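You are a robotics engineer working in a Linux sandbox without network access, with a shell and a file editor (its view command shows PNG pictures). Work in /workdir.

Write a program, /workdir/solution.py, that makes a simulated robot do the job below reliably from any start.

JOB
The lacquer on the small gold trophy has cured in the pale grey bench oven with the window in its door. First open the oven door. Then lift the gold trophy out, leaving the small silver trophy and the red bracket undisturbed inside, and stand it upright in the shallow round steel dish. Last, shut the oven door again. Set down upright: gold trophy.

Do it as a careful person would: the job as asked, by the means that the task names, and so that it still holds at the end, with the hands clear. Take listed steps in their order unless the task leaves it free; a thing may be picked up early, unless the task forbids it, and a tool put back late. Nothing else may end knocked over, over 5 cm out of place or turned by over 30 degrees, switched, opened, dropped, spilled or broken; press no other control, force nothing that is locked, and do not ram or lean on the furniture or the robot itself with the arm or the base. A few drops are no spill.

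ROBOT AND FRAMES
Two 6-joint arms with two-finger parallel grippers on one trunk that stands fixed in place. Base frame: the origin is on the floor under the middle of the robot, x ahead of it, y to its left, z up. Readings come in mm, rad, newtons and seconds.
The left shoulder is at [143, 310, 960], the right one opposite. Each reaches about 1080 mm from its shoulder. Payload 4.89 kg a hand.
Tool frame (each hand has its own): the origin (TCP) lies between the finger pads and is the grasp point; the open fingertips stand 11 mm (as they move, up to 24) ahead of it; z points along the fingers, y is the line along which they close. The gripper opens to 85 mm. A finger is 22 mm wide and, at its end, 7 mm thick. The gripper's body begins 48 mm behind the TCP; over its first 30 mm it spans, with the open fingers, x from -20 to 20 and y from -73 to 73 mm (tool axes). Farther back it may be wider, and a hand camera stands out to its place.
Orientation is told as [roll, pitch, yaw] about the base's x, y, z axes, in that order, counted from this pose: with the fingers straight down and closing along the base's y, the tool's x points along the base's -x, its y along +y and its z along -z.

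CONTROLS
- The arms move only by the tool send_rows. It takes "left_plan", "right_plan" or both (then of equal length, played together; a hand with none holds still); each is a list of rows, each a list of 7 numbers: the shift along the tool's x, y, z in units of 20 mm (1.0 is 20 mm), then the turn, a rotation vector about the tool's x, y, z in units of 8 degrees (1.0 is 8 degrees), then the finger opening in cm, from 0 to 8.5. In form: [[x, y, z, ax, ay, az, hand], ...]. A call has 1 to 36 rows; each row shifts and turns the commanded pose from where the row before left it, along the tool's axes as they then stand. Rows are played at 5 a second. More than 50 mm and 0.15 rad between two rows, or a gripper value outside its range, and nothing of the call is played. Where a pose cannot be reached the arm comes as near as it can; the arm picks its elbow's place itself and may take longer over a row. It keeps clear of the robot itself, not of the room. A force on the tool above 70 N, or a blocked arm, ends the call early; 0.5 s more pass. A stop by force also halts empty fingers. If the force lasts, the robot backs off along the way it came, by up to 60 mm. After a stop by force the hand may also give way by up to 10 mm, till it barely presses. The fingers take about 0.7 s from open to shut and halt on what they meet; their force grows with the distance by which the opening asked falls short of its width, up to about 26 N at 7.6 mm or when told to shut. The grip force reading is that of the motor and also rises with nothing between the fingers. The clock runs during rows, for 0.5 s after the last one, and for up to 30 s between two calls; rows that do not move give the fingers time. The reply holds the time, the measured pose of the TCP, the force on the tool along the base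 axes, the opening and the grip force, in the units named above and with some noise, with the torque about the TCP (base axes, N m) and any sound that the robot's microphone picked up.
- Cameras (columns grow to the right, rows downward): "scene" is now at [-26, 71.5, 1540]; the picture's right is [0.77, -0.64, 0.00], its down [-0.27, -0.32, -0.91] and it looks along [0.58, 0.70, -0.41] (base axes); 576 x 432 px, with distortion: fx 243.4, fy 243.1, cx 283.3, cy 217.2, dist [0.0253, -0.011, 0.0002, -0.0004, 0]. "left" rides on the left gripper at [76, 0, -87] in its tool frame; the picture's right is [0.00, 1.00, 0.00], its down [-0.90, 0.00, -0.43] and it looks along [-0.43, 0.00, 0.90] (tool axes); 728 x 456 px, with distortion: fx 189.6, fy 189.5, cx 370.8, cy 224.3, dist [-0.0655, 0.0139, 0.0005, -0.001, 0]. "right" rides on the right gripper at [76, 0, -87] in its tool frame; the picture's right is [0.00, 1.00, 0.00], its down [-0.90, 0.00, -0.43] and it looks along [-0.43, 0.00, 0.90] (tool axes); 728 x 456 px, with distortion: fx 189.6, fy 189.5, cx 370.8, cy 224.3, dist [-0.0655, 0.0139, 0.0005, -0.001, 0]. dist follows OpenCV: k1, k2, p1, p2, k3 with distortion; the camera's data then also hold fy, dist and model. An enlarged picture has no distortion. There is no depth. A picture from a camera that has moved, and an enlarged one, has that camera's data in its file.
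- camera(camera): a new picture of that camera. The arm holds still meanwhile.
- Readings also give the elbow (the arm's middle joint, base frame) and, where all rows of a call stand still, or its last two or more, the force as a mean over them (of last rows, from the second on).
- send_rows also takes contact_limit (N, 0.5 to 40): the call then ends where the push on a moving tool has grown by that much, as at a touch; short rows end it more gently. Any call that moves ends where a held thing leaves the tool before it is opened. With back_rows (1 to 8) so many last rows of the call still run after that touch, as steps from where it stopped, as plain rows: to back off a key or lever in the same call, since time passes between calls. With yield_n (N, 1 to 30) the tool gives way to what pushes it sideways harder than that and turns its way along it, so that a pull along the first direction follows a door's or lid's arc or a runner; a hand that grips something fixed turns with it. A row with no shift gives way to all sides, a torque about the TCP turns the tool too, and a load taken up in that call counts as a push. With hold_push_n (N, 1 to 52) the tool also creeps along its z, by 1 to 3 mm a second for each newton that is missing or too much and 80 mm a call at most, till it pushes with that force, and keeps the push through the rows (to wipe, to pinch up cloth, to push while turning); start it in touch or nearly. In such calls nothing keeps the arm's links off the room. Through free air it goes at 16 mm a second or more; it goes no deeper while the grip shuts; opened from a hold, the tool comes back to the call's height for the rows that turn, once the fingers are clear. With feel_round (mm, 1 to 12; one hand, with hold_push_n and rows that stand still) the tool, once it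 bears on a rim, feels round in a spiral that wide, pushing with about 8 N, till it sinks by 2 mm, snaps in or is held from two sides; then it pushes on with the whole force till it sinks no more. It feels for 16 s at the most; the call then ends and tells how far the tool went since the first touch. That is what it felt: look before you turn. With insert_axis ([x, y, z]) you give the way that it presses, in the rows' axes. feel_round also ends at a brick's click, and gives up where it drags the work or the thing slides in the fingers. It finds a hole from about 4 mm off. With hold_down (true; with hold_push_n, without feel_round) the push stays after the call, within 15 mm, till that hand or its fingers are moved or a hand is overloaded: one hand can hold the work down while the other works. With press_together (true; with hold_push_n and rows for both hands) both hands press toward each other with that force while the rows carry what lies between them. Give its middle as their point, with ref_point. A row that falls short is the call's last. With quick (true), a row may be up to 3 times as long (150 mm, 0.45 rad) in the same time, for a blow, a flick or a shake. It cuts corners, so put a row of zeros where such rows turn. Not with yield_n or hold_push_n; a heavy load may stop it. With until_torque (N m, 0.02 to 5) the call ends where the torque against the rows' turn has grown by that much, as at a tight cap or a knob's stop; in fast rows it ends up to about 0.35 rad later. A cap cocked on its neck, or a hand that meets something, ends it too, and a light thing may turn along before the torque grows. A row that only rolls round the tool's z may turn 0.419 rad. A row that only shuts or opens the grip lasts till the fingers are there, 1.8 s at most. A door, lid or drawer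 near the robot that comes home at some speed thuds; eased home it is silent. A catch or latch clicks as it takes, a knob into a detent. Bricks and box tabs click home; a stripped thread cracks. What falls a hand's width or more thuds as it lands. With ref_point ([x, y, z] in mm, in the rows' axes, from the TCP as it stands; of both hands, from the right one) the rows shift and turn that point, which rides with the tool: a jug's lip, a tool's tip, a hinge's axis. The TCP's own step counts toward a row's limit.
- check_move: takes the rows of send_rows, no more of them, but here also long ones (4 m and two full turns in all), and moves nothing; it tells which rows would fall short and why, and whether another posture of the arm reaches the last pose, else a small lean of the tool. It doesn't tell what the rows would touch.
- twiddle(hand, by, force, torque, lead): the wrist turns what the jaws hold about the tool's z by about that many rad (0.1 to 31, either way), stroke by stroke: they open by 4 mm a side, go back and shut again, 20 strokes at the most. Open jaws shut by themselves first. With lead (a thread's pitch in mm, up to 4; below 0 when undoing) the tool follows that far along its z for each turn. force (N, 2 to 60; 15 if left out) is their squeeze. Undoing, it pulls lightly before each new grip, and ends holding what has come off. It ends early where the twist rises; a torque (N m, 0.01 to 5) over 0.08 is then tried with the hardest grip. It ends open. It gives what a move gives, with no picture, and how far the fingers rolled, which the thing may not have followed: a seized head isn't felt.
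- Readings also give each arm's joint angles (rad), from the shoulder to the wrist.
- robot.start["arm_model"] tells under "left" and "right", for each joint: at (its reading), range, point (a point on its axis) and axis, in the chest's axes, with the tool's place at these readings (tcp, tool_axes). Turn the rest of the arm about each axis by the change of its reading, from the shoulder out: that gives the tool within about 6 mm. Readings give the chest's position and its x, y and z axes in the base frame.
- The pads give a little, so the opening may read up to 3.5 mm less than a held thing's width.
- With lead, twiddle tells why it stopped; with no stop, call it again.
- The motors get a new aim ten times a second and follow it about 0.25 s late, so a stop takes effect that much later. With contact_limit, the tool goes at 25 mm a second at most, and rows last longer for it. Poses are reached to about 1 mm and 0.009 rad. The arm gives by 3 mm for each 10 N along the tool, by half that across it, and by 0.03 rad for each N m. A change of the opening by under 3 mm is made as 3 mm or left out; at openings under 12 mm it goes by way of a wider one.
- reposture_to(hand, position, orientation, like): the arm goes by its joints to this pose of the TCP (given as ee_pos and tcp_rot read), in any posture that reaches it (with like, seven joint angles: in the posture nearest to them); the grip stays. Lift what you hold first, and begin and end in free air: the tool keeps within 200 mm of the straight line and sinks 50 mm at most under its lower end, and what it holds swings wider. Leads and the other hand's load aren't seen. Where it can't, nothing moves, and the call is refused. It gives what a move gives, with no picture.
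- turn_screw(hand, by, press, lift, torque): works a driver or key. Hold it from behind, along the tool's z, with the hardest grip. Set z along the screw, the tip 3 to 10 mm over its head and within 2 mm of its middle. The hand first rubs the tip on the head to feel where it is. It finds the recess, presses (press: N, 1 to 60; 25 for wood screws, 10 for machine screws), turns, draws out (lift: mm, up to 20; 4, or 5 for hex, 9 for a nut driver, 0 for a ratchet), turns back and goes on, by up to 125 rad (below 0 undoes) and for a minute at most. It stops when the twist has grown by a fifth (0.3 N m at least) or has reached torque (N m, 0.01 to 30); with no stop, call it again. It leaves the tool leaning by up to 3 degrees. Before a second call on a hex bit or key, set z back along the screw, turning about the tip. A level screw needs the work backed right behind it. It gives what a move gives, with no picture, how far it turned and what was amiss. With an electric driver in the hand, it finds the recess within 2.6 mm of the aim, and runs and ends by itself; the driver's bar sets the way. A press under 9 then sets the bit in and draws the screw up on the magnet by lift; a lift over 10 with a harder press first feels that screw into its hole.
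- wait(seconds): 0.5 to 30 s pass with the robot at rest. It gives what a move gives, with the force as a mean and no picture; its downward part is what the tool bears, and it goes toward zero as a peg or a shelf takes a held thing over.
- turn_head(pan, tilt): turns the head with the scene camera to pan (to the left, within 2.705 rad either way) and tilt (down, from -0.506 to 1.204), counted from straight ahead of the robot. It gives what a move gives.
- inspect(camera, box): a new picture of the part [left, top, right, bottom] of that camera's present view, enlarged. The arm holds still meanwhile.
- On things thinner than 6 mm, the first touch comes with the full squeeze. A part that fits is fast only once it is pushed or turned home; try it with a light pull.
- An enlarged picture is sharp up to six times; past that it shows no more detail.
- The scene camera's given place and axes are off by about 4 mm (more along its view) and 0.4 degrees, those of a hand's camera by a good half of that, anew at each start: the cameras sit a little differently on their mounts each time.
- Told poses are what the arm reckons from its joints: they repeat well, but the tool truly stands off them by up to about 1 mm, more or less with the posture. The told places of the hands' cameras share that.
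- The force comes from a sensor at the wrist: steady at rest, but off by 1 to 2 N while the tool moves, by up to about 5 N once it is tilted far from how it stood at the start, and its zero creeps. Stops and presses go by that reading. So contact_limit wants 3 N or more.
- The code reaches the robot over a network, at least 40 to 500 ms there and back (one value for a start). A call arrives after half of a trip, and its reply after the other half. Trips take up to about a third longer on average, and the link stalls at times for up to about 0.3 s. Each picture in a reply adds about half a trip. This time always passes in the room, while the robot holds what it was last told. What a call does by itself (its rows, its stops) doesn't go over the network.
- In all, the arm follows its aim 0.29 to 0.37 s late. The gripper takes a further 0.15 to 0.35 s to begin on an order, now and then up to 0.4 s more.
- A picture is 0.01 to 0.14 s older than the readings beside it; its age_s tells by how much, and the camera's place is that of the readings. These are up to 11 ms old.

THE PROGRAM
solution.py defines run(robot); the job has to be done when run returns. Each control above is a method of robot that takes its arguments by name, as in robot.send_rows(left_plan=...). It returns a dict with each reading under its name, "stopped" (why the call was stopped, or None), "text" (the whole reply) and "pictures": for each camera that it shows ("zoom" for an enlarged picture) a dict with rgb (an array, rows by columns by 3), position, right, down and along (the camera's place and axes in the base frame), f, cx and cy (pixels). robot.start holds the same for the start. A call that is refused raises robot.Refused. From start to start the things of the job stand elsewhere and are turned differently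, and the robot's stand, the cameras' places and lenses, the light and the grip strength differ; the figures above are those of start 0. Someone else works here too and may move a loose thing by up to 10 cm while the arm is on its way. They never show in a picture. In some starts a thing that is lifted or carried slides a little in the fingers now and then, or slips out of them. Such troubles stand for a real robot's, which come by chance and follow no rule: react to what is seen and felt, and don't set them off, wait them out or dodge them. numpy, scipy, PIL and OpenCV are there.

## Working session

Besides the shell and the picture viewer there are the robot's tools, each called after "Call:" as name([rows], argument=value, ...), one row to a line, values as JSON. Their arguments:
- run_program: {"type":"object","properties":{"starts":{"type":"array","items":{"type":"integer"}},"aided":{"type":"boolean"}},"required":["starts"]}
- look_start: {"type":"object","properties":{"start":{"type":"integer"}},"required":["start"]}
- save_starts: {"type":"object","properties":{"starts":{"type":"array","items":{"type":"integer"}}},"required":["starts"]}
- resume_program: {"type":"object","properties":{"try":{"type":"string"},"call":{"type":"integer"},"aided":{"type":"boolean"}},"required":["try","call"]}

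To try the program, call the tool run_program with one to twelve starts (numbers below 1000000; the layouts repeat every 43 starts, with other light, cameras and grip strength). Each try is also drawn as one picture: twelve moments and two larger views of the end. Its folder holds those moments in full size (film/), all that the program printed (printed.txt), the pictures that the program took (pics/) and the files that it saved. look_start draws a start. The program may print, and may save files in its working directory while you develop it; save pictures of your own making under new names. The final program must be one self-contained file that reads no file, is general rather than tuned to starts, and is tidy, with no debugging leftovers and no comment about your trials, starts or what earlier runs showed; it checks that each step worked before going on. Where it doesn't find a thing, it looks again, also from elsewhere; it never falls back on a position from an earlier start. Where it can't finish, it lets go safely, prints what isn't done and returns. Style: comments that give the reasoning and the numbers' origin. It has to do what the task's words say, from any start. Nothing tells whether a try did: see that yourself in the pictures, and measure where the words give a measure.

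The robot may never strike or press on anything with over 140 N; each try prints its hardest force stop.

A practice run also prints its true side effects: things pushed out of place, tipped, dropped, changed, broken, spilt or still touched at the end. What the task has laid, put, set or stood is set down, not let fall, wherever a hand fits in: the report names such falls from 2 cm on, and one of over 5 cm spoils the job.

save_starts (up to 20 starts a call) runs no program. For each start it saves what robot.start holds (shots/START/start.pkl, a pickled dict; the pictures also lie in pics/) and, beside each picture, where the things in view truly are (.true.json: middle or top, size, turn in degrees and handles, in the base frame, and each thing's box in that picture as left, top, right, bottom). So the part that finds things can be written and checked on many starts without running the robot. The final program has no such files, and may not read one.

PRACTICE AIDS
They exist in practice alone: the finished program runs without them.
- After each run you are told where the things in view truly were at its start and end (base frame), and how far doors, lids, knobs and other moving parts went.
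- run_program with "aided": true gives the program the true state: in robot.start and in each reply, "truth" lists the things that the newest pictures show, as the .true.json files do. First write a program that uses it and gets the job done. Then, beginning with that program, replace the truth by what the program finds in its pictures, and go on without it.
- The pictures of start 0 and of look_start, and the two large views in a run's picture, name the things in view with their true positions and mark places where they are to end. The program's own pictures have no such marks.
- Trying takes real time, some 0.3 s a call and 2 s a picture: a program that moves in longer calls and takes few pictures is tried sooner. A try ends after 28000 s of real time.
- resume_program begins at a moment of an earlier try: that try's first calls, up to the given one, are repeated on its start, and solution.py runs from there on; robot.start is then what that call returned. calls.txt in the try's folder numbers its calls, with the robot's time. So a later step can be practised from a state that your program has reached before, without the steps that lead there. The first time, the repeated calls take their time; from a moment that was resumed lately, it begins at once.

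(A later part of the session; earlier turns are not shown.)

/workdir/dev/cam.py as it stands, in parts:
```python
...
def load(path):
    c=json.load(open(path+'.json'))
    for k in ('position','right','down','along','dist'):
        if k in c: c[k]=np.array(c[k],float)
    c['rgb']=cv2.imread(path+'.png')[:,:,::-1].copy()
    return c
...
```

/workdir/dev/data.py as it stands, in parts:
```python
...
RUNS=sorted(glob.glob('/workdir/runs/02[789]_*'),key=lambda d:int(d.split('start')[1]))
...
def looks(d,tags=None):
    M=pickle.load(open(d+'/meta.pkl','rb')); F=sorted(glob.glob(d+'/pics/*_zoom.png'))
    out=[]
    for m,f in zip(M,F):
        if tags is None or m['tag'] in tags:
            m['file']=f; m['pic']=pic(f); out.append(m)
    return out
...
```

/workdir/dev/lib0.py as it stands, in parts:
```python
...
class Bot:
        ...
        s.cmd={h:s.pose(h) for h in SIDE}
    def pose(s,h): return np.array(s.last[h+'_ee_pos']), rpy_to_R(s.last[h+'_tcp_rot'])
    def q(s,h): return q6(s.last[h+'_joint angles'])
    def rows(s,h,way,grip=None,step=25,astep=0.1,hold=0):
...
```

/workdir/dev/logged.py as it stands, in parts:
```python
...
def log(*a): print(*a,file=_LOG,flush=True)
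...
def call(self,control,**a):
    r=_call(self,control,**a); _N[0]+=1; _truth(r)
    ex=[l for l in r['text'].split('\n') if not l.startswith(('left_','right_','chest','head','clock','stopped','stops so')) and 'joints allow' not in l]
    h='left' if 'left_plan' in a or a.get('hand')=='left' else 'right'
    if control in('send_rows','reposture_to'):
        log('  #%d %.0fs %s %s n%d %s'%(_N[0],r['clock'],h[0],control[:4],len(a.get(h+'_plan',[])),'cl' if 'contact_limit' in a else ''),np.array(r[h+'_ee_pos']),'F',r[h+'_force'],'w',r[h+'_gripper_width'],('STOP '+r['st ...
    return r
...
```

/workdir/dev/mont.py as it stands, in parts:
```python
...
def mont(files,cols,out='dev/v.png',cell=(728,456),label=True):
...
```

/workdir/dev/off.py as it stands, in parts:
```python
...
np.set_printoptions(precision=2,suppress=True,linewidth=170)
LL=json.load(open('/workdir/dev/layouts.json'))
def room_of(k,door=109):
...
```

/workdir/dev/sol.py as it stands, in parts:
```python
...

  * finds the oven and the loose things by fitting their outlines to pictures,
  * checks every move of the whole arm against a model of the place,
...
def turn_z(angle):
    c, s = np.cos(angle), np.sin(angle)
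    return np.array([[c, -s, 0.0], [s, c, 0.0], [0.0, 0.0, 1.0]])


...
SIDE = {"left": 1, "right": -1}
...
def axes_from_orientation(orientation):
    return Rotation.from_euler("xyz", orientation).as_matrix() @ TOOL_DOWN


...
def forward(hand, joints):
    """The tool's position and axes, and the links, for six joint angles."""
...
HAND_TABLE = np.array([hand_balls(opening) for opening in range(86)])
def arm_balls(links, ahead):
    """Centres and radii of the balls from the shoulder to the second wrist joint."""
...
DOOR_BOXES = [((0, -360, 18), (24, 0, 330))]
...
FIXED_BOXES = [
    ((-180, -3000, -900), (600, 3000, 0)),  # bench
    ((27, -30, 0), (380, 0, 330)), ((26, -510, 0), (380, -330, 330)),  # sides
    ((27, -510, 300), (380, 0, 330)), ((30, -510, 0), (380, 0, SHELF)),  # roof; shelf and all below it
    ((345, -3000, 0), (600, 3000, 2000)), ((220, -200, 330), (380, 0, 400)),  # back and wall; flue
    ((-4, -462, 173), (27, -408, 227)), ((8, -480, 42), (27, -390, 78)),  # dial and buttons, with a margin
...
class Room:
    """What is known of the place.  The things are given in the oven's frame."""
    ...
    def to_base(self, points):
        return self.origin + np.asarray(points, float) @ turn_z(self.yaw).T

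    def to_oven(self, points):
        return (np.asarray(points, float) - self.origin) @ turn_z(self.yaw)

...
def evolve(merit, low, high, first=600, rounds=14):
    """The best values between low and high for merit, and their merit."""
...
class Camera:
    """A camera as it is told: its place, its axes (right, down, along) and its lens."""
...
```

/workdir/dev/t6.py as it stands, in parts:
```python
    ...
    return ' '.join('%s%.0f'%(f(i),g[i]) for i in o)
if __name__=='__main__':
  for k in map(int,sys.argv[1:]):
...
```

View /workdir/dev/v.png

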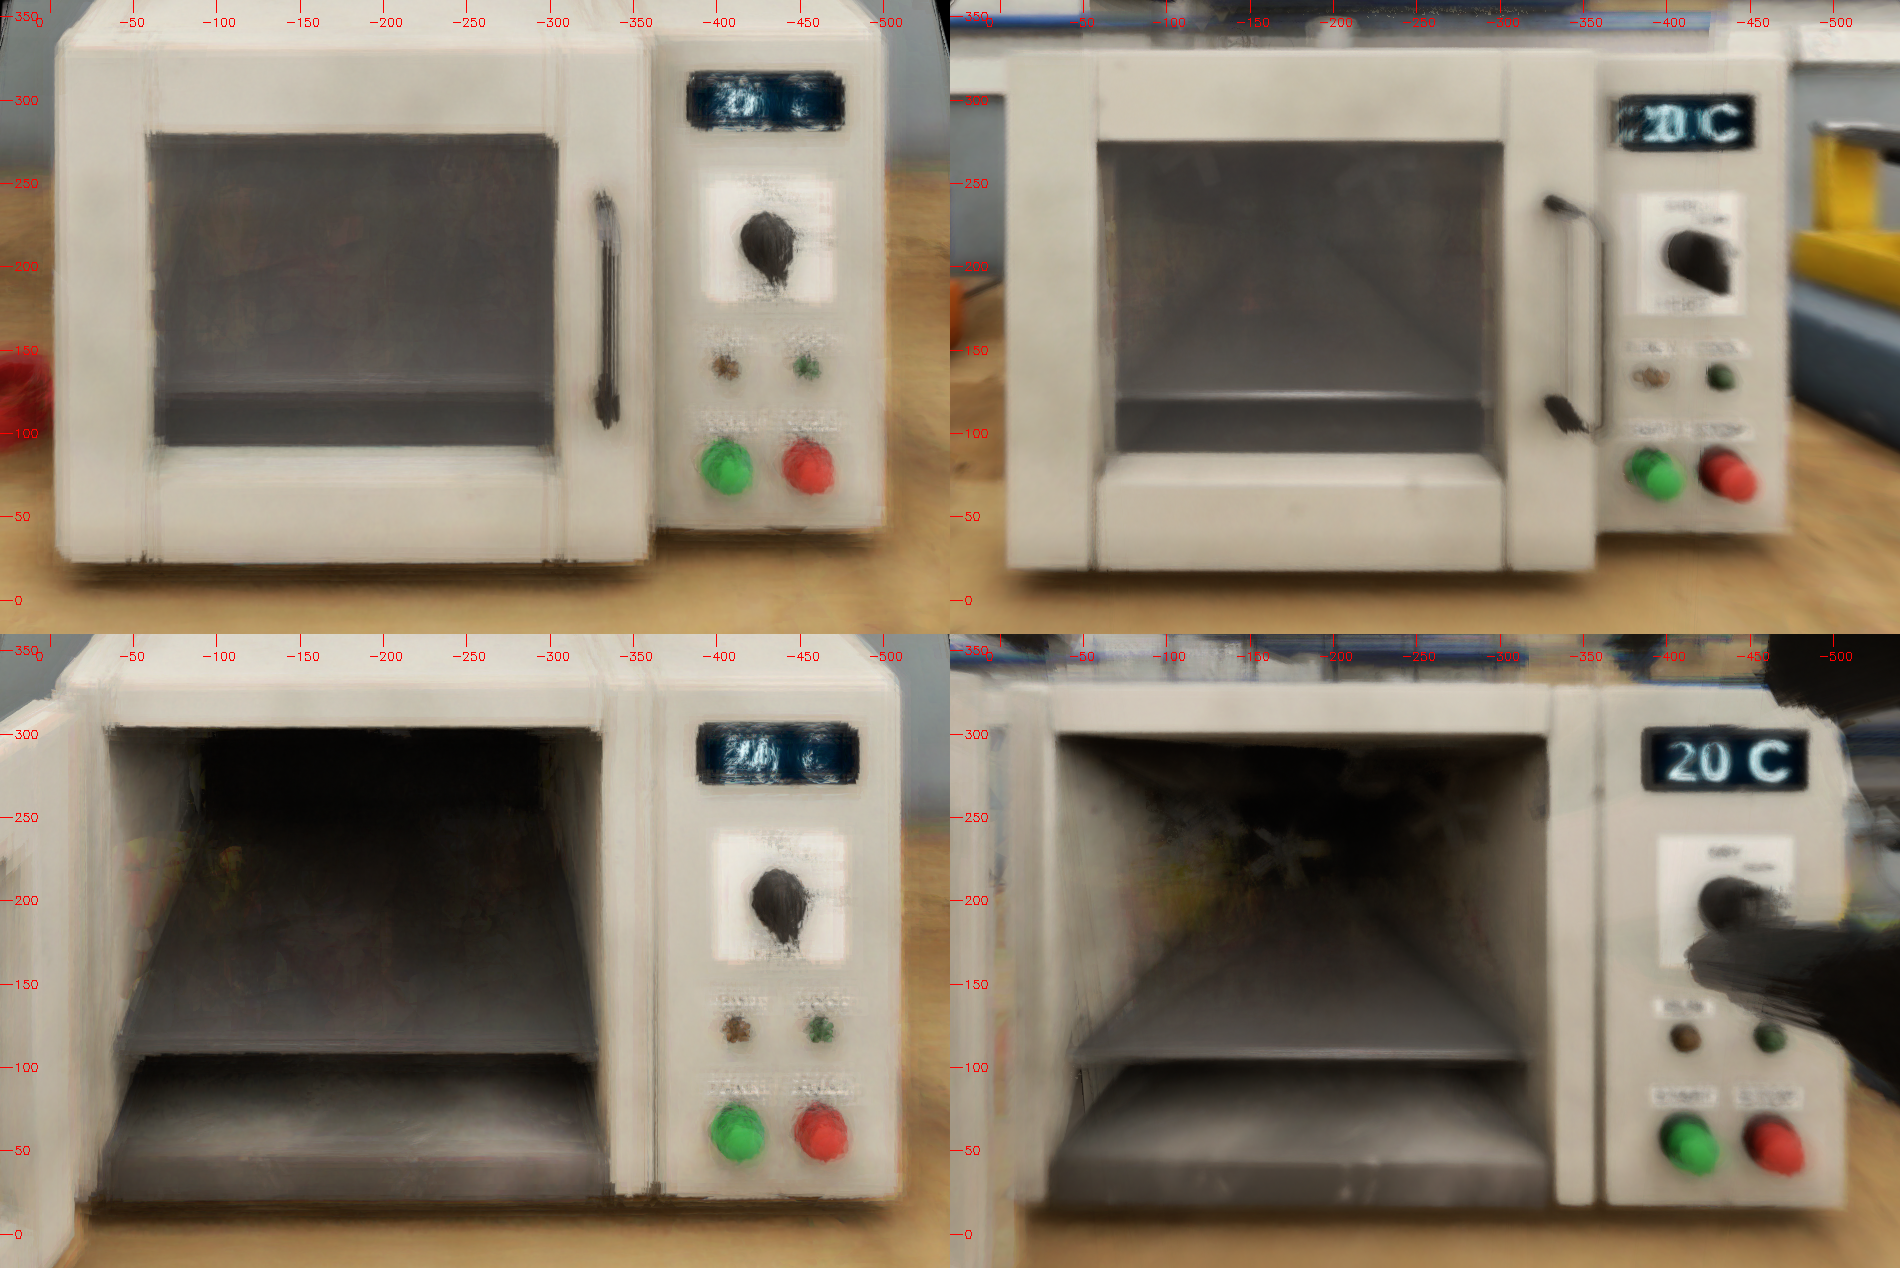

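```bash
cd /workdir/dev; cat > vis.py <<'EOF'
from data import *
from sol import *
import copy

def unit(v):
    return v / (np.linalg.norm(v, axis=-1, keepdims=True) + 1e-9)

def robot_balls(hand, joints, opening):
    position, axes, links = forward(hand, joints)
    on_hand = HAND_TABLE[int(np.clip(opening, 0, 85))]
    centres, radii = arm_balls(links, axes[:, 2])
    return np.r_[np.c_[position + on_hand[:, :3] @ axes.T, on_hand[:, 3]], np.c_[centres, radii]]

class View:
    CELL = 6
    def __init__(self, picture, mount):
        self.told = Camera(picture); self.mount = mount
        self.rgb = cv2.GaussianBlur(picture["rgb"].astype(np.float32), (0, 0), 0.8)
        columns, rows = np.meshgrid(*(np.arange(self.CELL / 2, n + self.CELL, self.CELL) for n in self.told.size))
        self.rays = unit(np.dstack([(np.dstack([columns, rows]) - self.told.centre) / self.told.focal, np.ones_like(rows)])) @ self.told.axes.T
        self.free = np.full(rows.shape, np.inf)
    @property
    def position(self):
        return self.told.position + self.told.axes @ self.mount[:3]
    @property
    def axes(self):
        return self.told.axes @ Rotation.from_rotvec(self.mount[3:]).as_matrix()
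    def pixels(self, points):
        local = (points - self.position) @ self.axes
        return (self.told.centre + self.told.focal * local[..., :2] / np.maximum(local[..., 2:], 1e-3)).astype(np.float32)
    def colours(self, points):
        pixels = self.pixels(points).reshape(-1, 2)
        n=len(pixels); w=4096; pad=np.zeros((-n % w,2),np.float32)
        out=cv2.remap(self.rgb, np.r_[pixels,pad].reshape(-1,w,2), None, cv2.INTER_LINEAR, borderMode=cv2.BORDER_REPLICATE)
        return out.reshape(-1,3)[:n].reshape(points.shape)
    def sees(self, points):
        pixels = self.pixels(points)
        inside = ((pixels > 2) & (pixels < self.told.size - 3)).all(-1)
        cells = (np.clip(pixels, 0, self.told.size) / self.CELL).astype(int)
        return inside & (np.linalg.norm(points - self.position, axis=-1) < self.free[cells[..., 1], cells[..., 0]])
    def behind(self, balls):
        view = copy.copy(self); view.free=self.free.copy()
        for ball in balls:
            offset = ball[:3] - self.told.position
            along = self.rays @ offset
            hit = (along > 0) & (offset @ offset - along ** 2 < ball[3] ** 2)
            view.free[hit] = np.minimum(view.free[hit], along[hit])
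        return view
    def within(self, room):
        frames = [(room.yaw, FIXED_BOXES[1:4]), (room.yaw - room.door, DOOR_BOXES)]
        for yaw, boxes in frames:
            eye, rays = (self.told.position - room.origin) @ turn_z(yaw), self.rays @ turn_z(yaw) + 1e-9
            for box in boxes:
                near, far = np.sort((np.array(box)[:, None, None] - eye) / rays, axis=0)
                enter, leave = near.max(-1), far.min(-1)
                self.free = np.where((0 < enter) & (enter < leave), np.minimum(self.free, enter + 35), self.free)
        return self

def view_of(m, mounts, room=None):
    v=View(m['pic'],mounts[m['camera']]); v.name=m['camera']; v.door=m['door']; v.m=m
    B=np.vstack([robot_balls(h,m['joints'][h],m['width'][h]) for h in SIDE])
    B=B[np.linalg.norm(B[:,:3]-v.told.position,axis=1)>B[:,3]+22]
    B[:,3]+=3 if m['camera']!='scene' else 10
    v=v.behind(B)
    if room is not None: v.within(replace(room,door=m['door']))
    return v

def find_edges(view, points, normals, reach, contrast):
    steps = np.linspace(-reach, reach, 33)
    profile = view.colours(points[:, None] + steps[:, None] * normals[:, None])
    strength = contrast(profile[:, :-4], profile[:, 4:], profile.mean((1,2))[:,None]) * (1 - 0.5 * (steps[2:-2] / reach) ** 2)
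    best = 1 + strength[:, 1:-1].argmax(1)
    a, b, c = (strength[np.arange(len(points)), best + k] for k in (-1, 0, 1))
    offsets = steps[best + 2] + (steps[1] - steps[0]) * np.clip(0.5 * (a - c) / np.minimum(a - 2 * b + c, -1e-9), -1, 1)
    return offsets, np.where((b>=a)&(b>=c), b, 0)

def darker(inner, outer, level):
    return (inner - outer).mean(-1) / (level + 10)

def show(v, pts=None, ok=None, gain=1.0):
    im=np.clip(255*(v.rgb[...,::-1]/255*gain)**0.7,0,255).astype(np.uint8).copy()
    if pts is not None:
        for k,p in enumerate(v.pixels(pts.reshape(-1,3))):
            if np.abs(p).max()<5000: cv2.circle(im,(int(p[0]*16),int(p[1]*16)),22,(0,255,0) if ok is None or ok.ravel()[k] else (0,0,255),-1,cv2.LINE_AA,4)
    cv2.putText(im,v.m['file'].split('runs/')[1].replace('/pics/',' ')[:-9]+' '+v.m['tag'],(3,14),0,0.5,(0,255,255),1)
    return im
def sheet(ims,cols,w):
    from mont import mont
    mont(ims,cols,'/workdir/dev/v.png',(w,int(w*456/728)))
EOF
cat > g2.py <<'EOF'
from vis import *
# name: (axis 'y' edge at const y / 'z'), const, range, dark dir, xdark, xpale, state
E={'dL':('y',-385,(269,301),-1,24,27,'both'),'dR':('y',-485,(269,301),1,24,27,'both'),'dT':('z',305,(-480,-390),-1,24,27,'both'),'dB':('z',265,(-480,-390),1,24,27,'both'),
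'pB':('z',16,(-500,-385),-1,27,27,'both'),
'wL':('y',-58,(95,265),-1,24,0,'shut'),'wR':('y',-302,(95,265),1,24,0,'shut'),'wT':('z',275,(-290,-70),-1,24,0,'shut'),'wB':('z',72,(-280,-80),1,24,0,'shut'),
'oB':('z',18,(-350,-10),-1,0,0,'shut'),
'cL':('y',-30,(110,290),-1,27,27,'open'),'cR':('y',-330,(110,290),1,27,27,'open'),'cT':('z',300,(-320,-40),-1,27,27,'open'),
'sh':('z',92,(-300,-60),-1,50,50,'open')}
names=list(E); X=np.array([[E[n][1],E[n][4],E[n][5]] for n in names],float); X0=X.copy()
D=[]
for d in RUNS:
    M=looks(d,['shut','front','inside']); mounts={c:np.zeros(6) for c in('scene','left','right')}
    room=Room(M[0]['origin'],M[0]['yaw']); V=[view_of(m,mounts,room) for m in M]
    for v in V: v.rgb=v.rgb.astype(np.float16); v.m['pic']=None; v.told.rgb=None; v.rays=None
    D.append((room,mounts,V))
SIG={'scene':np.array([4,4,8,.007,.007,.007]),'left':np.array([2,2,4,.004,.004,.004])};SIG['right']=SIG['left']
for reach in (14,9,6,4,4):
    H=np.zeros((3*len(names),)*2); g=np.zeros(3*len(names)); blocks=[]; stats={n:[] for n in names}
    for room,mounts,V in D:
      for cam in mounts:
        A=[];Bm=[];r=[];w=[]
        for v in V:
            if v.name!=cam: continue
            keep=v.rgb; v.rgb=keep.astype(np.float32)
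            eye=room.to_oven(v.position)
            for k,n in enumerate(names):
                ax,_,rg,dd,_,_,st=E[n]
                if st!='both' and (st=='shut')!=(v.door==0): continue
                i=1 if ax=='y' else 2; dark=(eye[i]-X[k,0])*dd>0
                t=np.linspace(*rg,int((rg[1]-rg[0])/12)+2); P=np.zeros((len(t),3)); P[:,0]=X[k,1 if dark else 2]; P[:,i]=X[k,0]; P[:,3-i]=t
                e=np.eye(3); m=unit(np.cross(e[3-i],P-eye)); m*=np.sign(m[:,i:i+1])*dd
                Pb=room.to_base(P); mb=m@turn_z(room.yaw).T
                off,s=find_edges(v,Pb,mb,reach*(1.5 if cam=='scene' else 1),darker)
                ok=v.sees(Pb)&v.sees(Pb+reach*mb)&v.sees(Pb-reach*mb)
                stats[n]+=[(o,q,cam=='scene',dark) for o,q in zip(off[ok],s[ok])]
                ok&=s>0.08
                a=np.zeros((len(t),3*len(names))); a[:,3*k]=m[:,i]; a[:,3*k+(1 if dark else 2)]=m[:,0]
                ml=mb@v.axes; loc=(Pb-v.position)@v.axes
                A.append(a[ok]);Bm.append(-np.c_[ml,np.cross(loc,ml)][ok]);r.append(off[ok]);w.append(np.minimum(s[ok]/0.3,1)/(1+(off[ok]/(reach/4))**2)/2**2)
            v.rgb=keep
        if not A: continue
        A,Bm,r,w=map(np.concatenate,(A,Bm,r,w)); Hb=Bm.T@(w[:,None]*Bm)+np.diag(SIG[cam]**-2.); gb=Bm.T@(w*r)-mounts[cam]/SIG[cam]**2; C=A.T@(w[:,None]*Bm)
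        H+=A.T@(w[:,None]*A)-C@np.linalg.solve(Hb,C.T); g+=A.T@(w*r)-C@np.linalg.solve(Hb,gb); blocks.append((mounts[cam],Hb,gb,C))
    dx=np.linalg.solve(H+np.eye(len(g))/9,g-(X-X0).ravel()/9); X+=dx.reshape(-1,3)
    for mt,Hb,gb,C in blocks: mt+=np.linalg.solve(Hb,gb-C.T@dx)
    print(reach,np.abs(dx).max())
for k,n in enumerate(names):
    s=np.array(stats[n]); 
    f=lambda q: '%4d mad %.2f med %.2f s %.2f'%(len(q),np.median(np.abs(q[:,0])),np.median(q[:,0]),np.median(q[:,1])) if len(q) else '-'
    print(n,X[k],'| scene',f(s[s[:,2]==1]),'| hand dark',f(s[(s[:,2]==0)&(s[:,3]==1)]),'| pale',f(s[(s[:,2]==0)&(s[:,3]==0)]))
for c in SIG:
    a=np.array([m[c]*[1,1,1,57.3,57.3,57.3] for _,m,_ in D]); print(c,a.mean(0),a.std(0))
pickle.dump({d:m for d,(_,m,_) in zip(RUNS,D)},open('mounts.pkl','wb'))
EOF
time python3 g2.py
```

```text
14 6.515726244330475
9 3.7161334878211933
6 1.7380230971355959
4 0.8440766845954063
4 0.45961818303089474
dL [-386.22   23.9    27.51] | scene  168 mad 0.16 med -0.11 s 0.70 | hand dark - | pale  277 mad 0.42 med 0.15 s 0.53
dR [-483.67   26.21   27.  ] | scene  171 mad 0.10 med 0.01 s 0.78 | hand dark  175 mad 0.44 med -0.01 s 0.40 | pale -
dT [303.09  25.61  26.76] | scene  378 mad 0.13 med -0.01 s 0.52 | hand dark  292 mad 0.27 med -0.03 s 0.37 | pale  312 mad 0.35 med 0.09 s 0.31
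dB [265.96  25.08  27.49] | scene  385 mad 0.08 med -0.03 s 0.63 | hand dark  585 mad 0.30 med 0.01 s 0.34 | pale   40 mad 0.35 med -0.19 s 0.28
pB [16.75 27.   28.3 ] | scene  473 mad 0.16 med -0.03 s 0.65 | hand dark - | pale  929 mad 0.34 med 0.03 s 0.29
wL [-55.06  23.45   0.03] | scene  298 mad 0.39 med 0.11 s 0.33 | hand dark  251 mad 0.31 med 0.01 s 0.13 | pale   15 mad 0.67 med -0.67 s 1.02
wR [-303.5    22.53   -1.12] | scene  324 mad 0.73 med 0.38 s 0.34 | hand dark  635 mad 1.31 med 0.53 s 0.16 | pale -
wT [276.26  24.    -0.42] | scene  420 mad 0.11 med 0.02 s 0.55 | hand dark - | pale  880 mad 0.28 med -0.01 s 0.31
wB [72.23 22.04  0.  ] | scene  291 mad 0.10 med 0.03 s 0.45 | hand dark  613 mad 0.33 med -0.03 s 0.27 | pale -
oB [18.97  0.   -1.2 ] | scene  639 mad 0.11 med 0.00 s 0.69 | hand dark - | pale 1200 mad 0.37 med 0.03 s 0.39
cL [-30.8   30.25  27.  ] | scene  355 mad 0.59 med -0.35 s 0.10 | hand dark 1101 mad 0.90 med 0.23 s 0.05 | pale -
cR [-329.58   30.66   28.31] | scene  357 mad 0.34 med -0.30 s 0.24 | hand dark 1451 mad 0.42 med 0.10 s 0.21 | pale  292 mad 0.43 med -0.22 s 0.46
cT [301.21  25.68  25.4 ] | scene  523 mad 0.11 med -0.03 s 0.86 | hand dark 2273 mad 0.32 med -0.09 s 0.34 | pale 1475 mad 0.48 med 0.08 s 0.45
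sh [89.41 50.   52.37] | scene  462 mad 0.22 med 0.03 s 0.75 | hand dark - | pale 3580 mad 0.52 med -0.05 s 0.44
scene [-0.47  0.75  1.09 -0.17 -0.06  0.04] [1.68 1.67 4.26 0.21 0.22 0.2 ]
left [ 0.03  0.71 -0.77 -0.05  0.06 -0.04] [1.42 1.54 3.42 0.12 0.14 0.12]
right [ 0.06  0.03  0.48 -0.07 -0.    0.05] [1.29 1.1  3.03 0.11 0.08 0.16]
real	0m16.985s
user	0m15.632s
sys	0m0.913s
```

```bash
cd /workdir/dev; cat > ov.py <<'EOF'
from vis import *
BENCH_TOP=900.
def grid(*axes):
    return np.stack(np.meshgrid(*axes, indexing="ij"), -1).reshape(-1, len(axes))

def search(merit, axes, tries=3):
    values = grid(*axes)
    merits = np.concatenate([merit(part) for part in np.array_split(values, len(values) // 2000 + 1)])
    steps = np.array([axis[1] - axis[0] if len(axis) > 1 else 0 for axis in axes])
    found = []
    for _ in range(tries):
        best = values[merits.argmax()]
        found.append(evolve(merit, best - steps, best + steps, 150, 5))
        merits[(np.abs(values - best) <= 2.5 * steps).all(1)] = -np.inf
    return max(found, key=lambda pair: pair[1])

def placed(points, places):
    x, y, z, angle = (column[:, None] for column in places.T)
    c, s = np.cos(angle), np.sin(angle)
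    return np.stack([x + c * points[:, 0] - s * points[:, 1], y + s * points[:, 0] + c * points[:, 1], z + points[:, 2]], -1)

def mean_of(values, seen):
    return (values * seen).sum(-1) / np.maximum(seen.sum(-1), 1)

PAINT = np.r_[grid([0], [-28], [50, 150, 250]), grid([0], [-40, -130, -220, -330], [45, 303]), grid([27], [-495], [110,170, 235]), grid([27],[-410,-460],[160,248])]
DARKS = np.r_[grid([10], [-85, -180, -275], [110, 180, 255]), grid([27],[-395,-445,-475],[285]),[(12,-435,200)]]
BUTTONS = np.array([(15, -410, 60), (15, -460, 60)])
def oven_merit(view, places):
    paint, dark, buttons = (np.log(view.colours(placed(p, places)) + 15) for p in (PAINT, DARKS, BUTTONS))
    seen = view.sees(placed(PAINT, places)); 
    white = mean_of(paint.transpose(2, 0, 1), seen).T[:, None]
    uneven = mean_of(np.abs(paint - white).sum(-1), seen)
    darkness = np.clip((white - dark).mean(-1), -0.3, 0.6) * view.sees(placed(DARKS, places))
    buttons = buttons - white
    signal = np.clip((buttons[..., 1] - buttons[..., 0]) * (1, -1), -0.2, 0.6) * view.sees(placed(BUTTONS, places))
    return darkness[:,:9].mean(1) + darkness[:,9:].mean(1) + signal.mean(1) - uneven - white[:,0].std(-1) - (1-seen.mean(1))

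def coarse(view):
    def merit(v):
        return oven_merit(view, np.c_[v[:, :2], np.full(len(v), BENCH_TOP), v[:, 2]])
    return search(merit, [np.arange(200, 1300, 20.), np.arange(-1100, 1300, 20.), np.arange(-1.3, 1.31, 0.2)], 5)

def rectangle(left, right, bottom, top, x_dark, x_pale, inset):
    return [((left, bottom + inset), (left, top - inset), x_dark, x_pale), ((left - inset, top), (right + inset, top), x_dark, x_pale),
            ((right, top - inset), (right, bottom + inset), x_dark, x_pale), ((right + inset, bottom), (left - inset, bottom), x_dark, x_pale)]
# darkness on the right of from -> to as seen from the front
PANEL_EDGES = rectangle(-386.3, -483.7, 266, 303.2, 25.5, 27.3, 4) + [((-385, 16.7), (-500, 16.7), 28, 28)]
DOOR_EDGES = rectangle(-55.5, -303.5, 72.2, 276.2, 22.5, -0.5, 18) + [((-10, 19), (-350, 19), -1, -1)]
MOUTH_EDGES = [((-30.8, 110), (-30.8, 290), 30, 28), ((-40, 301.2), (-320, 301.2), 25.5, 25.5), ((-329.6, 290), (-329.6, 110), 30.5, 28.3), ((-60, 89.4), (-300, 89.4), 52.4, 52.4)]

def front_edges(edges, eye):
    points, normals = [], []
    for start, end, x_dark, x_pale in edges:
        line = np.linspace((0, *start), (0, *end), int(np.hypot(*np.subtract(end, start)) / 12) + 2)
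        along = unit(line[-1] - line[0])
        line[:, 0] = x_dark if np.cross(along, (-1, 0, 0)) @ (eye - line[0]) > 0 else x_pale
        points.append(line); normals.append(unit(np.cross(along, eye - line)))
    return np.vstack(points), np.vstack(normals)

MOUNT_ERRORS = {"scene": (2.3, 2.3, 5, 0.004, 0.004, 0.004), "left": (1.4, 1.4, 3.5, 0.0023, 0.0023, 0.0023)}
MOUNT_ERRORS["right"] = MOUNT_ERRORS["left"]
def fit_oven(room, views, mounts, reaches):
    spread = np.r_[1000, 1000, 0.5, 1, np.concatenate([MOUNT_ERRORS[name] for name in mounts])]
    for reach in reaches:
        rows, offsets, weights = [], [], []; clear=[]
        for view in views:
            points, normals = front_edges(PANEL_EDGES + (MOUTH_EDGES if view.door else DOOR_EDGES), room.to_oven(view.position))
            points, normals = room.to_base(points), normals @ turn_z(room.yaw).T
            seen = view.sees(points - reach * normals) & view.sees(points + reach * normals)
            points, normals = points[seen], normals[seen]
            if not len(points): continue
            offset, strength = find_edges(view, points, normals, reach, darker)
            by_mount = -np.c_[normals @ view.axes, np.cross(points - view.position, normals) @ view.axes]
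            rows.append(np.c_[normals, np.cross(points - room.origin, normals)[:, 2], np.hstack([by_mount * (name == view.name) for name in mounts])])
            offsets.append(offset); weights.append(np.clip(strength / 0.3, 0, 1) * (strength > 0.08) / 4)
        rows, offsets, weights = map(np.concatenate, (rows, offsets, weights))
        now = np.r_[0, 0, room.origin[2] - BENCH_TOP, 0, np.concatenate(list(mounts.values()))]
        change = 0 * now
        for _ in range(5):
            trust = weights / (1 + ((offsets - rows @ change) / (reach / 4)) ** 2)
            change = np.linalg.solve(rows.T @ (trust[:, None] * rows) + np.diag(spread ** -2), rows.T @ (trust * offsets) - now / spread ** 2)
        room.origin, room.yaw = room.origin + change[:3], room.yaw + change[3]
        for mount, part in zip(mounts.values(), change[4:].reshape(-1, 6)): mount += part
    return np.mean((np.abs(offsets - rows @ change) < 1.5) & (weights > 0))

def undist(p):
    K=np.array([[p['f'],0,p['cx']],[0,p['fy'],p['cy']],[0,0,1]]); q=dict(p); q['rgb']=cv2.undistort(p['rgb'],K,np.array(p['dist'])); del q['dist']; return q
if __name__=='__main__':
    import time
    LL=json.load(open('layouts.json'))
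    for k in range(33):
        s=pickle.load(open('/workdir/shots/%d/start.pkl'%k,'rb')); v=View(undist(s['pictures']['scene']),np.zeros(6))
        B=np.vstack([robot_balls(h,np.delete(s[h+'_joint angles'],2),85) for h in SIDE]); B[:,3]+=10; v=v.behind(B)
        t=time.time(); x,m=coarse(v); L=LL[str(k)]
        room=Room(np.array(L['piv']),np.radians(L['ang']))
        v2=v.behind(np.c_[room.to_base(grid([0],[-50,-250,-450],[170])),np.full(3,200)]); x2,m2=coarse(v2)
        print(k,x[:2]-L['piv'][:2],'%.1f'%(np.degrees(x[2])-L['ang']),'merit %.2f  without %.2f'%(m,m2),'%.1fs'%(time.time()-t))
EOF
(ulimit -v 1400000; python3 ov.py)
```

```text
0 [-19.68 -34.82] 8.4 merit 1.33  without 0.04 1.4s
1 [53.22 -0.59] -6.7 merit 0.95  without 0.16 1.4s
2 [7.  0.9] 1.6 merit 0.33  without 0.30 1.4s
3 [62.99  8.72] -6.1 merit 0.47  without 0.15 1.5s
4 [44.11  1.96] -4.3 merit 0.75  without 0.24 1.3s
5 [53.83 -3.78] -3.0 merit 0.40  without 0.13 1.3s
6 [-15.37   4.48] 1.6 merit 1.26  without 0.31 1.3s
7 [ 7.   -8.64] 1.9 merit 0.49  without 0.18 1.4s
8 [6.98 5.32] 0.1 merit 1.35  without 0.25 1.4s
9 [-15.46   4.02] 2.4 merit 1.19  without 0.04 1.3s
10 [38.5   2.06] -6.1 merit 0.98  without 0.22 1.4s
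11 [ 75.5  -10.67] -6.5 merit 1.47  without 0.22 1.4s
12 [17.99 10.85] -2.0 merit 0.68  without 0.27 1.4s
13 [-16.77   8.15] 1.4 merit 1.55  without 0.36 1.4s
14 [-13.     9.07] 1.4 merit 1.34  without 0.36 1.4s
15 [32.66  5.64] -2.4 merit 0.91  without 0.42 1.4s
16 [42.8  11.37] -5.1 merit 0.77  without 0.18 1.3s
17 [ 175.81 -280.61] 60.6 merit 0.50  without 0.41 1.4s
18 [17.   3.2] -2.5 merit 1.53  without 0.36 1.4s
19 [42.18  7.02] -5.6 merit 1.24  without 0.12 1.4s
20 [48.65  4.67] -6.3 merit 1.32  without 0.21 1.4s
21 [7.   5.15] -0.0 merit 1.58  without 0.21 1.4s
22 [ 65.9  -11.48] -5.7 merit 1.41  without 0.03 1.4s
23 [ 5.2  -4.92] 2.5 merit 0.29  without 0.26 1.4s
24 [37.47 -8.5 ] 0.0 merit 1.19  without 0.31 1.3s
25 [-3.01 -9.59] 3.5 merit 0.24  without 0.18 1.4s
26 [-10.     2.08] 0.8 merit 0.50  without 0.36 1.3s
27 [-23.     8.14] 2.4 merit 1.22  without 0.26 1.4s
28 [-4.32 -4.08] 1.0 merit 0.55  without 0.46 1.4s
29 [ -138.33 -1055.83] 39.1 merit 0.31  without 0.31 1.4s
30 [-14.3   -3.79] 5.9 merit 1.05  without 0.17 1.4s
31 [-26.38   6.1 ] 4.1 merit 0.75  without 0.28 1.4s
32 [27.48 12.3 ] -3.5 merit 1.34  without 0.25 1.4s
```

```bash
cd /workdir/dev; python3 - <<'EOF'
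s=open('ov.py').read()
a=s.index('PAINT = '); b=s.index('def rectangle')
s=s[:a]+'''BUTTONS = np.array([(15, -410, 60), (15, -460, 60)])
def coarse(view):
    points, normals = (part[::3] for part in front_edges(PANEL_EDGES + DOOR_EDGES, np.array([-800, -250, 600])))
    def merit(values, gap):
        places = np.insert(values, 2, BENCH_TOP, axis=1)
        spots = [placed(part, places) for part in (points - gap * normals, points + gap * normals, BUTTONS)]
        paint, dark, buttons = (np.log(view.colours(part) + 15) for part in spots)
        seen = view.sees(spots[0]) & view.sees(spots[1])
        white = mean_of(paint.transpose(2, 0, 1), seen).T[:, None]
        step = np.clip((paint - dark).mean(-1), -0.3, 0.7) - 0.5 * np.abs(paint - white).max(-1)
        signal = np.clip(np.diff(buttons - white)[..., 0] * (1, -1), -0.2, 0.6) * view.sees(spots[2])
        return (step * seen).mean(1) + 0.4 * signal.mean(1)
    rough, _ = search(lambda values: merit(values, 14), [np.arange(200, 1300, 20.), np.arange(-1100, 1300, 20.), np.arange(-1.3, 1.31, 0.2)], 5)
    return evolve(lambda values: merit(values, 6), rough - (50, 50, 0.2), rough + (50, 50, 0.2))

'''+s[b:]
a=s.index("if __name__")
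s=s[:a]+'''if __name__=='__main__':
    import time
    for d in RUNS:
        M=looks(d,['shut']); m=dict(M[0]); m['pic']=undist(pic(sorted(glob.glob(d+'/pics/00[1-9]_scene.png'))[0]))
        mounts={c:np.zeros(6) for c in('scene','left','right')}; v=view_of(m,mounts)
        t=time.time(); x,me=coarse(v); T=Room(m['origin'],m['yaw'])
        v2=v.behind(np.c_[T.to_base(grid([0],[-50,-250,-450],[170])),np.full(3,200)]); x2,m2=coarse(v2)
        room=Room(np.r_[x[:2],BENCH_TOP],x[2])
        err=lambda: '%s %5.2f'%(T.to_oven(room.to_base([0,-180,0]))-[0,-180,0],np.degrees(room.yaw-T.yaw))
        print(d[-12:],err(),'merit %.2f without %.2f'%(me,m2),end=' | ')
        V=[view_of(M[0],mounts,room)]; q=fit_oven(room,V,mounts,(20,12,7,5)); print(err(),'%.2f'%q,end=' | ')
        V+=[view_of(m,mounts,room) for m in M[1:]]; q=fit_oven(room,V,mounts,(14,9,6,4)); print(err(),'%.2f'%q,end=' | ')
        V+=[view_of(m,mounts,room) for m in looks(d,['front','inside'])]; q=fit_oven(room,V,mounts,(9,6,4)); print(err(),'%.2f'%q,len(V))
'''
open('ov.py','w').write(s)
EOF
(ulimit -v 1400000; python3 ov.py)
```

```text
/028_start43 [ 8.07 -3.03  0.  ]  1.43 merit 0.44 without 0.23 | [7.29 0.62 0.03]  0.13 1.00 | [-1.63 -1.28 -0.25] -0.03 0.96 | [-1.67 -1.24 -0.25] -0.02 0.96 3
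/029_start44 [12.2  -4.81  0.  ] -0.28 merit 0.86 without 0.22 | [ 6.27 -7.5  -0.  ]  0.22 0.96 | [ 0.93 -0.12 -0.48]  0.11 0.97 | [-0.57  0.64  0.61]  0.15 0.88 12
/028_start46 [ 2.36 -9.02  0.  ] -0.44 merit 0.86 without 0.21 | [ -0.   -11.21   0.04] -0.35 0.99 | [ 0.22 -0.71 -0.25] -0.10 0.97 | [-0.81 -0.05  0.32] -0.01 0.93 12
/028_start47 [19.14  2.95  0.  ]  0.31 merit 0.82 without 0.21 | [6.82 1.23 0.06] -0.10 0.96 | [1.45 0.81 0.05] -0.00 0.96 | [1.53 0.27 0.1 ]  0.12 0.92 12
/029_start48 [18.7   3.45  0.  ]  0.26 merit 0.82 without 0.21 | [4.08 0.88 0.07]  0.23 0.99 | [0.21 0.89 0.08]  0.21 0.98 | [ 0.21  0.07 -0.15]  0.40 0.93 12
/027_start49 [10.03  1.22  0.  ]  0.71 merit 0.86 without 0.22 | [ 3.23 -1.61  0.05]  0.01 0.99 | [ 1.27 -0.48 -0.15] -0.02 0.99 | [ 0.62 -0.72  0.16]  0.14 0.93 12
/029_start50 [4.85 5.89 0.  ]  1.49 merit 0.78 without 0.21 | [-4.27  7.33  0.12]  0.46 0.89 | [-0.46 -0.07  0.34] -0.01 0.91 | [-0.36 -0.28  0.05]  0.06 0.90 12
/028_start51 [2.74 7.05 0.  ]  0.48 merit 0.83 without 0.22 | [-2.19  5.44  0.06] -0.01 0.95 | [0.26 0.74 0.  ]  0.05 0.97 | [-0.01  0.31 -0.08]  0.17 0.92 12
/029_start52 [ 1.83 -2.37  0.  ]  0.19 merit 0.88 without 0.24 | [ 2.47 -3.53 -0.03]  0.68 0.99 | [-2.2  -0.99 -0.28]  0.03 0.97 | [-2.56 -0.43 -0.05]  0.06 0.91 12
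/028_start53 [ -1.42 -10.73   0.  ]  0.37 merit 0.87 without 0.22 | [ -1.92 -10.26   0.  ]  0.26 0.93 | [-2.17  0.06 -0.23]  0.02 0.94 | [-2.59  1.25  0.01]  0.05 0.88 12
/029_start54 [-3.84 -3.22  0.  ] -0.16 merit 0.87 without 0.23 | [-2.53 -5.03 -0.05]  0.42 0.93 | [-1.57 -1.43 -0.14]  0.05 0.95 | [-1.84 -0.97 -0.09]  0.10 0.92 12
/028_start55 [4.63 5.47 0.  ]  0.87 merit 0.87 without 0.22 | [2.6  5.38 0.09]  0.17 0.93 | [-0.37 -0.11 -0.14]  0.23 0.96 | [-0.25  1.18  0.17]  0.07 0.89 12
/029_start56 [4.09 1.43 0.  ]  0.48 merit 0.80 without 0.19 | [ 5.88 -0.4  -0.01]  0.39 1.00 | [-0.69  0.78  0.14]  0.17 0.99 | [ 1.74 -0.48 -1.34]  0.25 0.93 12
/029_start57 [ 4.67 -0.11  0.  ]  0.48 merit 0.84 without 0.21 | [-1.62 -2.83  0.06] -0.26 0.99 | [-0.02  0.53  0.01] -0.23 0.97 | [-0.8   0.51  0.35]  0.04 0.93 12
/028_start58 [16.37 -5.31  0.  ]  1.44 merit 0.81 without 0.22 | [ 8.17 -4.77  0.08]  0.34 0.91 | [ 3.76 -0.64 -0.43]  0.26 0.93 | [2.21 0.15 0.48]  0.22 0.91 12
/028_start59 [18.29  5.85  0.  ]  1.20 merit 0.83 without 0.22 | [10.01  4.94  0.06]  0.68 0.91 | [-0.22  0.76 -0.16]  0.06 0.95 | [-1.52  1.33  0.42]  0.16 0.91 12
/029_start60 [13.36 -2.04  0.  ] -0.15 merit 0.81 without 0.20 | [ 0.23 -4.16  0.14] -0.49 1.00 | [-0.57  0.83  0.02] -0.02 0.97 | [ 0.37 -0.71 -0.63]  0.09 0.90 12
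/029_start61 [3.08 0.87 0.  ] -0.72 merit 0.87 without 0.22 | [ 0.47 -0.18 -0.05] -0.02 0.94 | [2.59 0.12 0.12]  0.30 0.97 | [ 1.79 -0.47 -0.09]  0.39 0.92 12
/027_start63 [-2.55  0.31  0.  ] -0.77 merit 0.87 without 0.25 | [-1.78 -1.53 -0.04]  0.14 0.93 | [-0.91  1.53 -0.13]  0.22 0.96 | [-0.62  0.38 -0.33]  0.19 0.90 12
/029_start66 [12.09 -6.62  0.  ]  0.84 merit 0.84 without 0.21 | [ 4.46 -7.86  0.06]  0.27 0.97 | [ 2.82 -1.11 -0.46] -0.06 0.96 | [ 1.1 -0.5 -0.1]  0.02 0.92 12
/029_start70 [ 0.15 -2.62  0.  ]  1.23 merit 0.87 without 0.19 | [-3.94 -1.95  0.07]  0.40 0.92 | [ 0.42 -0.19 -0.25]  0.28 0.95 | [-0.47 -0.2  -0.14]  0.22 0.91 12
/029_start74 [8.75 2.64 0.  ]  1.13 merit 0.83 without 0.22 | [3.99 1.33 0.01]  0.39 0.99 | [ 0.91 -0.39  0.02]  0.09 0.98 | [ 0.91 -0.63  0.09]  0.14 0.93 12
```

```bash
cd /workdir/dev; cat > g3.py <<'EOF'
from ov import *
ims=[]
for k in (1,3,8,11):
    s=pickle.load(open('/workdir/shots/%d/start.pkl'%k,'rb')); h='left' if k<5 else 'right'; p=undist(s['pictures'][h])
    print(s[h+'_gripper_width'],p['f'],p['cx'],p['cy'])
    v=View(p,np.zeros(6)); A=axes_from_orientation(s[h+'_tcp_rot']); P0=np.array(s[h+'_ee_pos'])
    print(A.T@(v.position-P0),(A.T@v.axes).ravel())
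    # plane x=+11 of the tool
    y,z=np.meshgrid(np.arange(-90,90,.2),np.arange(30,-70,-.2)); P=P0+np.dstack([0*y+11,y,z])@A.T
    im=np.clip(255*(v.colours(P)[...,::-1]/255)**.55,0,255).astype(np.uint8).copy()
    for yy in range(-80,90,10): c=int((yy+90)/.2); cv2.line(im,(c,0),(c,10),(0,0,255)); cv2.putText(im,str(yy),(c-10,22),0,.35,(0,0,255))
    for zz in range(-60,30,10): c=int((30-zz)/.2); cv2.line(im,(0,c),(10,c),(0,0,255)); cv2.putText(im,str(zz),(12,c+4),0,.35,(0,0,255))
    ims.append(im)
cv2.imwrite('v.png',np.vstack([np.hstack(ims[:2]),np.hstack(ims[2:])]))
EOF
python3 g3.py
```

```text
85.3 189.6 370.8 224.3
[ 75.6  -0.5 -86.1] [ 0.   -0.9  -0.43  1.    0.   -0.    0.   -0.43  0.9 ]
85.2 189.6 370.8 224.3
[ 75.5   0.6 -86.3] [-0.   -0.9  -0.43  1.   -0.   -0.    0.   -0.43  0.9 ]
85.1 189.6 370.8 224.3
[ 76.5   -0.93 -87.1 ] [ 0.   -0.9  -0.43  1.    0.    0.   -0.   -0.43  0.9 ]
85.3 189.6 370.8 224.3
[ 75.3  -0.5 -87.2] [-0.   -0.9  -0.43  1.   -0.   -0.    0.   -0.43  0.9 ]
```

View /workdir/dev/v.png

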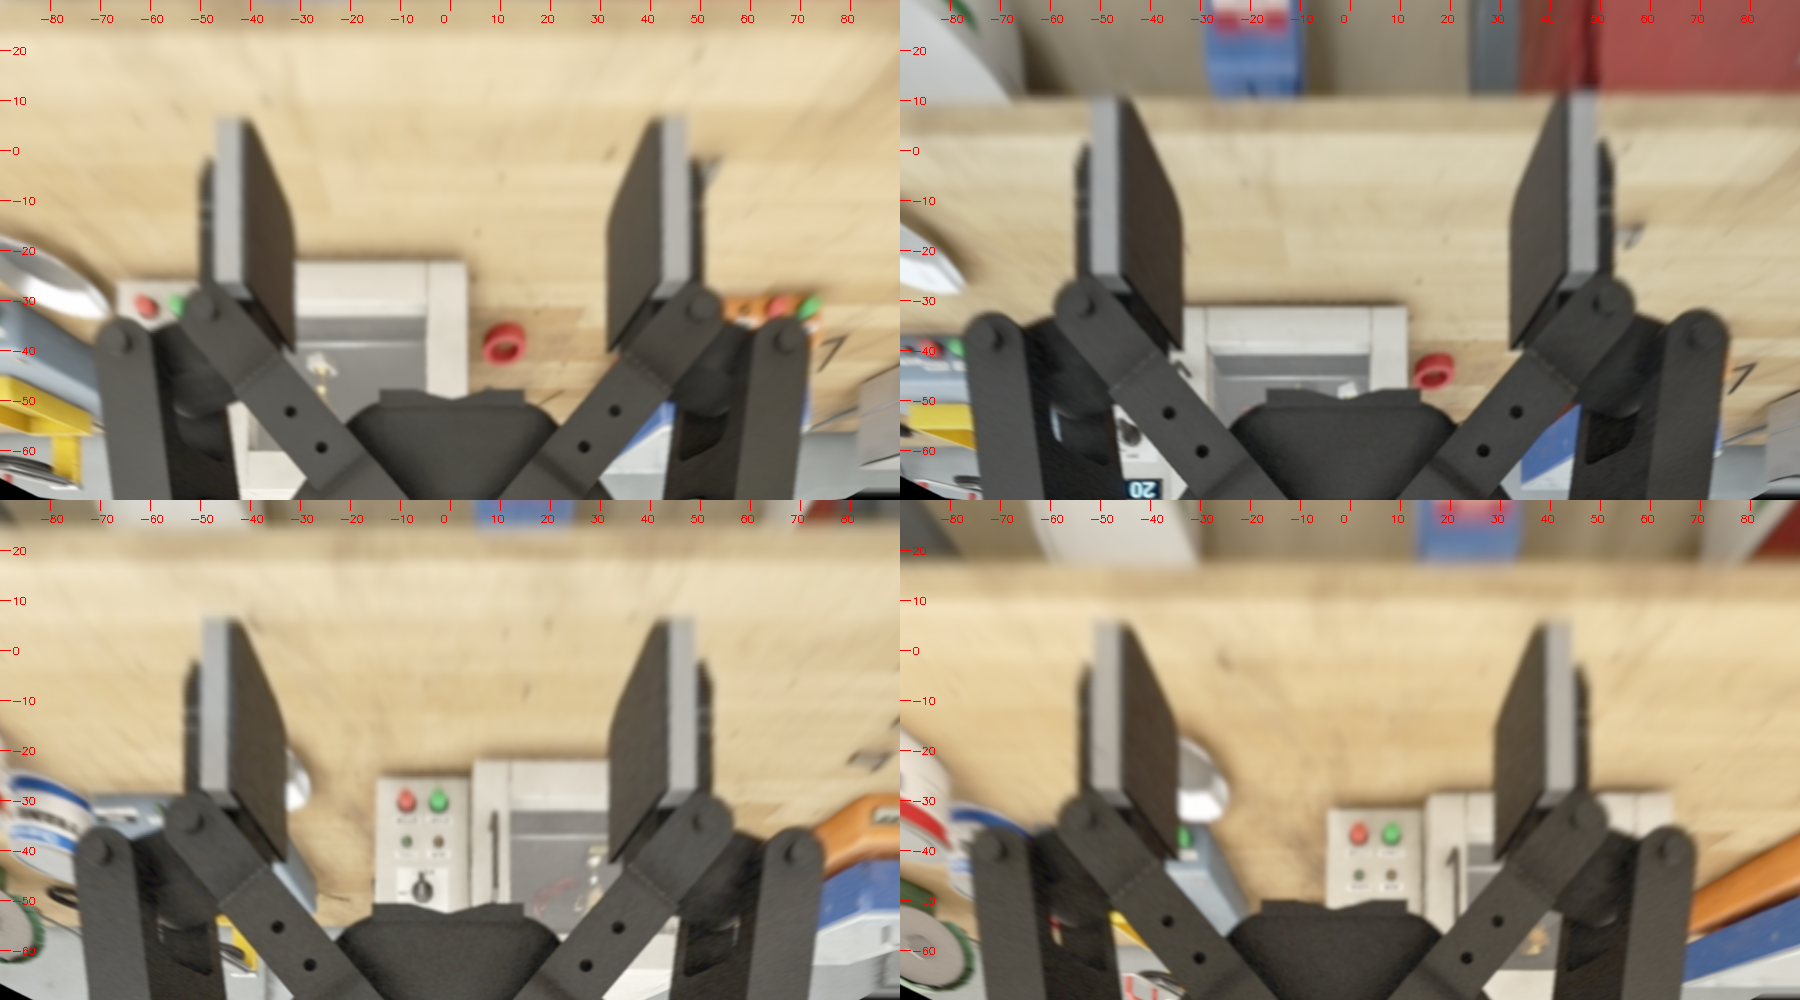

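```bash
cd /workdir/dev; cat > g4.py <<'EOF'
from ov import *
# finger with +y; dark on the right of from->to as seen by the camera
E=[[(11,43.5,4),(11,43.5,-24)],[(-11,43.5,-16),(-11,43.5,4)],[(-8,43.5,9),(8,43.5,9)],[(11,44.5,-28.5),(11,48,-28.5)],[(11,7,-50),(11,14,-50)],[(11,53.5,-5),(11,53.5,-22)]]
E=np.array(E,float); D=[]
for k in range(33):
    s=pickle.load(open('/workdir/shots/%d/start.pkl'%k,'rb'))
    for h in SIDE:
        v=View(undist(s['pictures'][h]),np.zeros(6)); v.rays=None; D.append((v,np.array(s[h+'_ee_pos']),axes_from_orientation(s[h+'_tcp_rot'])))
    del s
sp=np.array(MOUNT_ERRORS['left'])*1.2
for it,reach in enumerate((7,5,3,2.5,2.5,2,2,2)):
    res=[[] for _ in E]; N=[[] for _ in E]
    for v,P0,A in D:
        R=[];O=[];W=[];I=[]
        eye=(v.position-P0)@A
        for i,(a,b) in enumerate(E):
            for sy in (1,-1):
                L=np.linspace(a,b,6)*(1,sy,1); n=unit(np.cross(unit(L[-1]-L[0]),eye-L))*sy
                if sy==1: N[i].append(n.mean(0))
                P=P0+L@A.T; nb=n@A.T; o,st=find_edges(v,P,nb,reach,darker)
                R.append(-np.c_[nb@v.axes,np.cross(P-v.position,nb)@v.axes]);O.append(o);W.append(np.clip(st/.3,0,1)*(st>.08)/0.5**2);I+=[i]*6
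        R,O,W=map(np.concatenate,(R,O,W)); c=np.zeros(6); I=np.array(I)
        for _ in range(5):
            t=W/(1+((O-R@c)/(reach/4))**2); H=R.T@(t[:,None]*R)+np.diag(sp**-2); c=np.linalg.solve(H,R.T@(t*O)-v.mount/sp**2)
        v.mount+=c
        for i in range(len(E)): res[i]+=list(zip((O-R@c)[I==i],W[I==i]))
    mean=np.mean([v.mount for v,_,_ in D],0); A=D[0][2]; shift=A.T@D[0][0].axes@mean[:3]
    for v,_,_ in D: v.mount[:3]-=mean[:3]
    E-=shift
    for i in range(len(E)):
        r=np.array(res[i]); n=np.mean(N[i],0); md=np.median(r[r[:,1]>0,0]) if (r[:,1]>0).any() else 0
        j=1 if i in(0,1,5) else 2
        E[i,:,j]+=md/n[j]*(0.5 if i==2 else 1)
        if it==7: print(E[i].ravel(),n,'found %.2f mad %.2f'%((r[:,1]>0).mean(),np.median(np.abs(r[r[:,1]>0,0]))))
print(np.std([v.mount for v,_,_ in D],0)*[1,1,1,57,57,57],np.sqrt(np.diag(np.linalg.inv(H))))
EOF
(ulimit -v 1400000; python3 g4.py)
```

```text
[ 11.98  43.44   4.95  11.98  43.44 -23.05] [-0.56 -0.83  0.  ] found 1.00 mad 0.06
[-10.02  42.29 -15.05 -10.02  42.29   4.95] [0.44 0.9  0.  ] found 0.99 mad 0.11
[-7.02 42.39 10.5   8.98 42.39 10.5 ] [ 0.    0.92 -0.4 ] found 0.99 mad 0.14
[ 11.98  43.39 -27.12  11.98  46.89 -27.12] [-0.68  0.   -0.73] found 1.00 mad 0.07
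[ 11.98   5.89 -49.5   11.98  12.89 -49.5 ] [-0.5   0.   -0.86] found 1.00 mad 0.09
[ 11.98  51.98  -4.05  11.98  51.98 -21.05] [-0.63 -0.77  0.  ] found 1.00 mad 0.09
[1.24 1.23 2.88 0.02 0.04 0.06] [0.36 0.26 0.2  0.   0.   0.  ]
```

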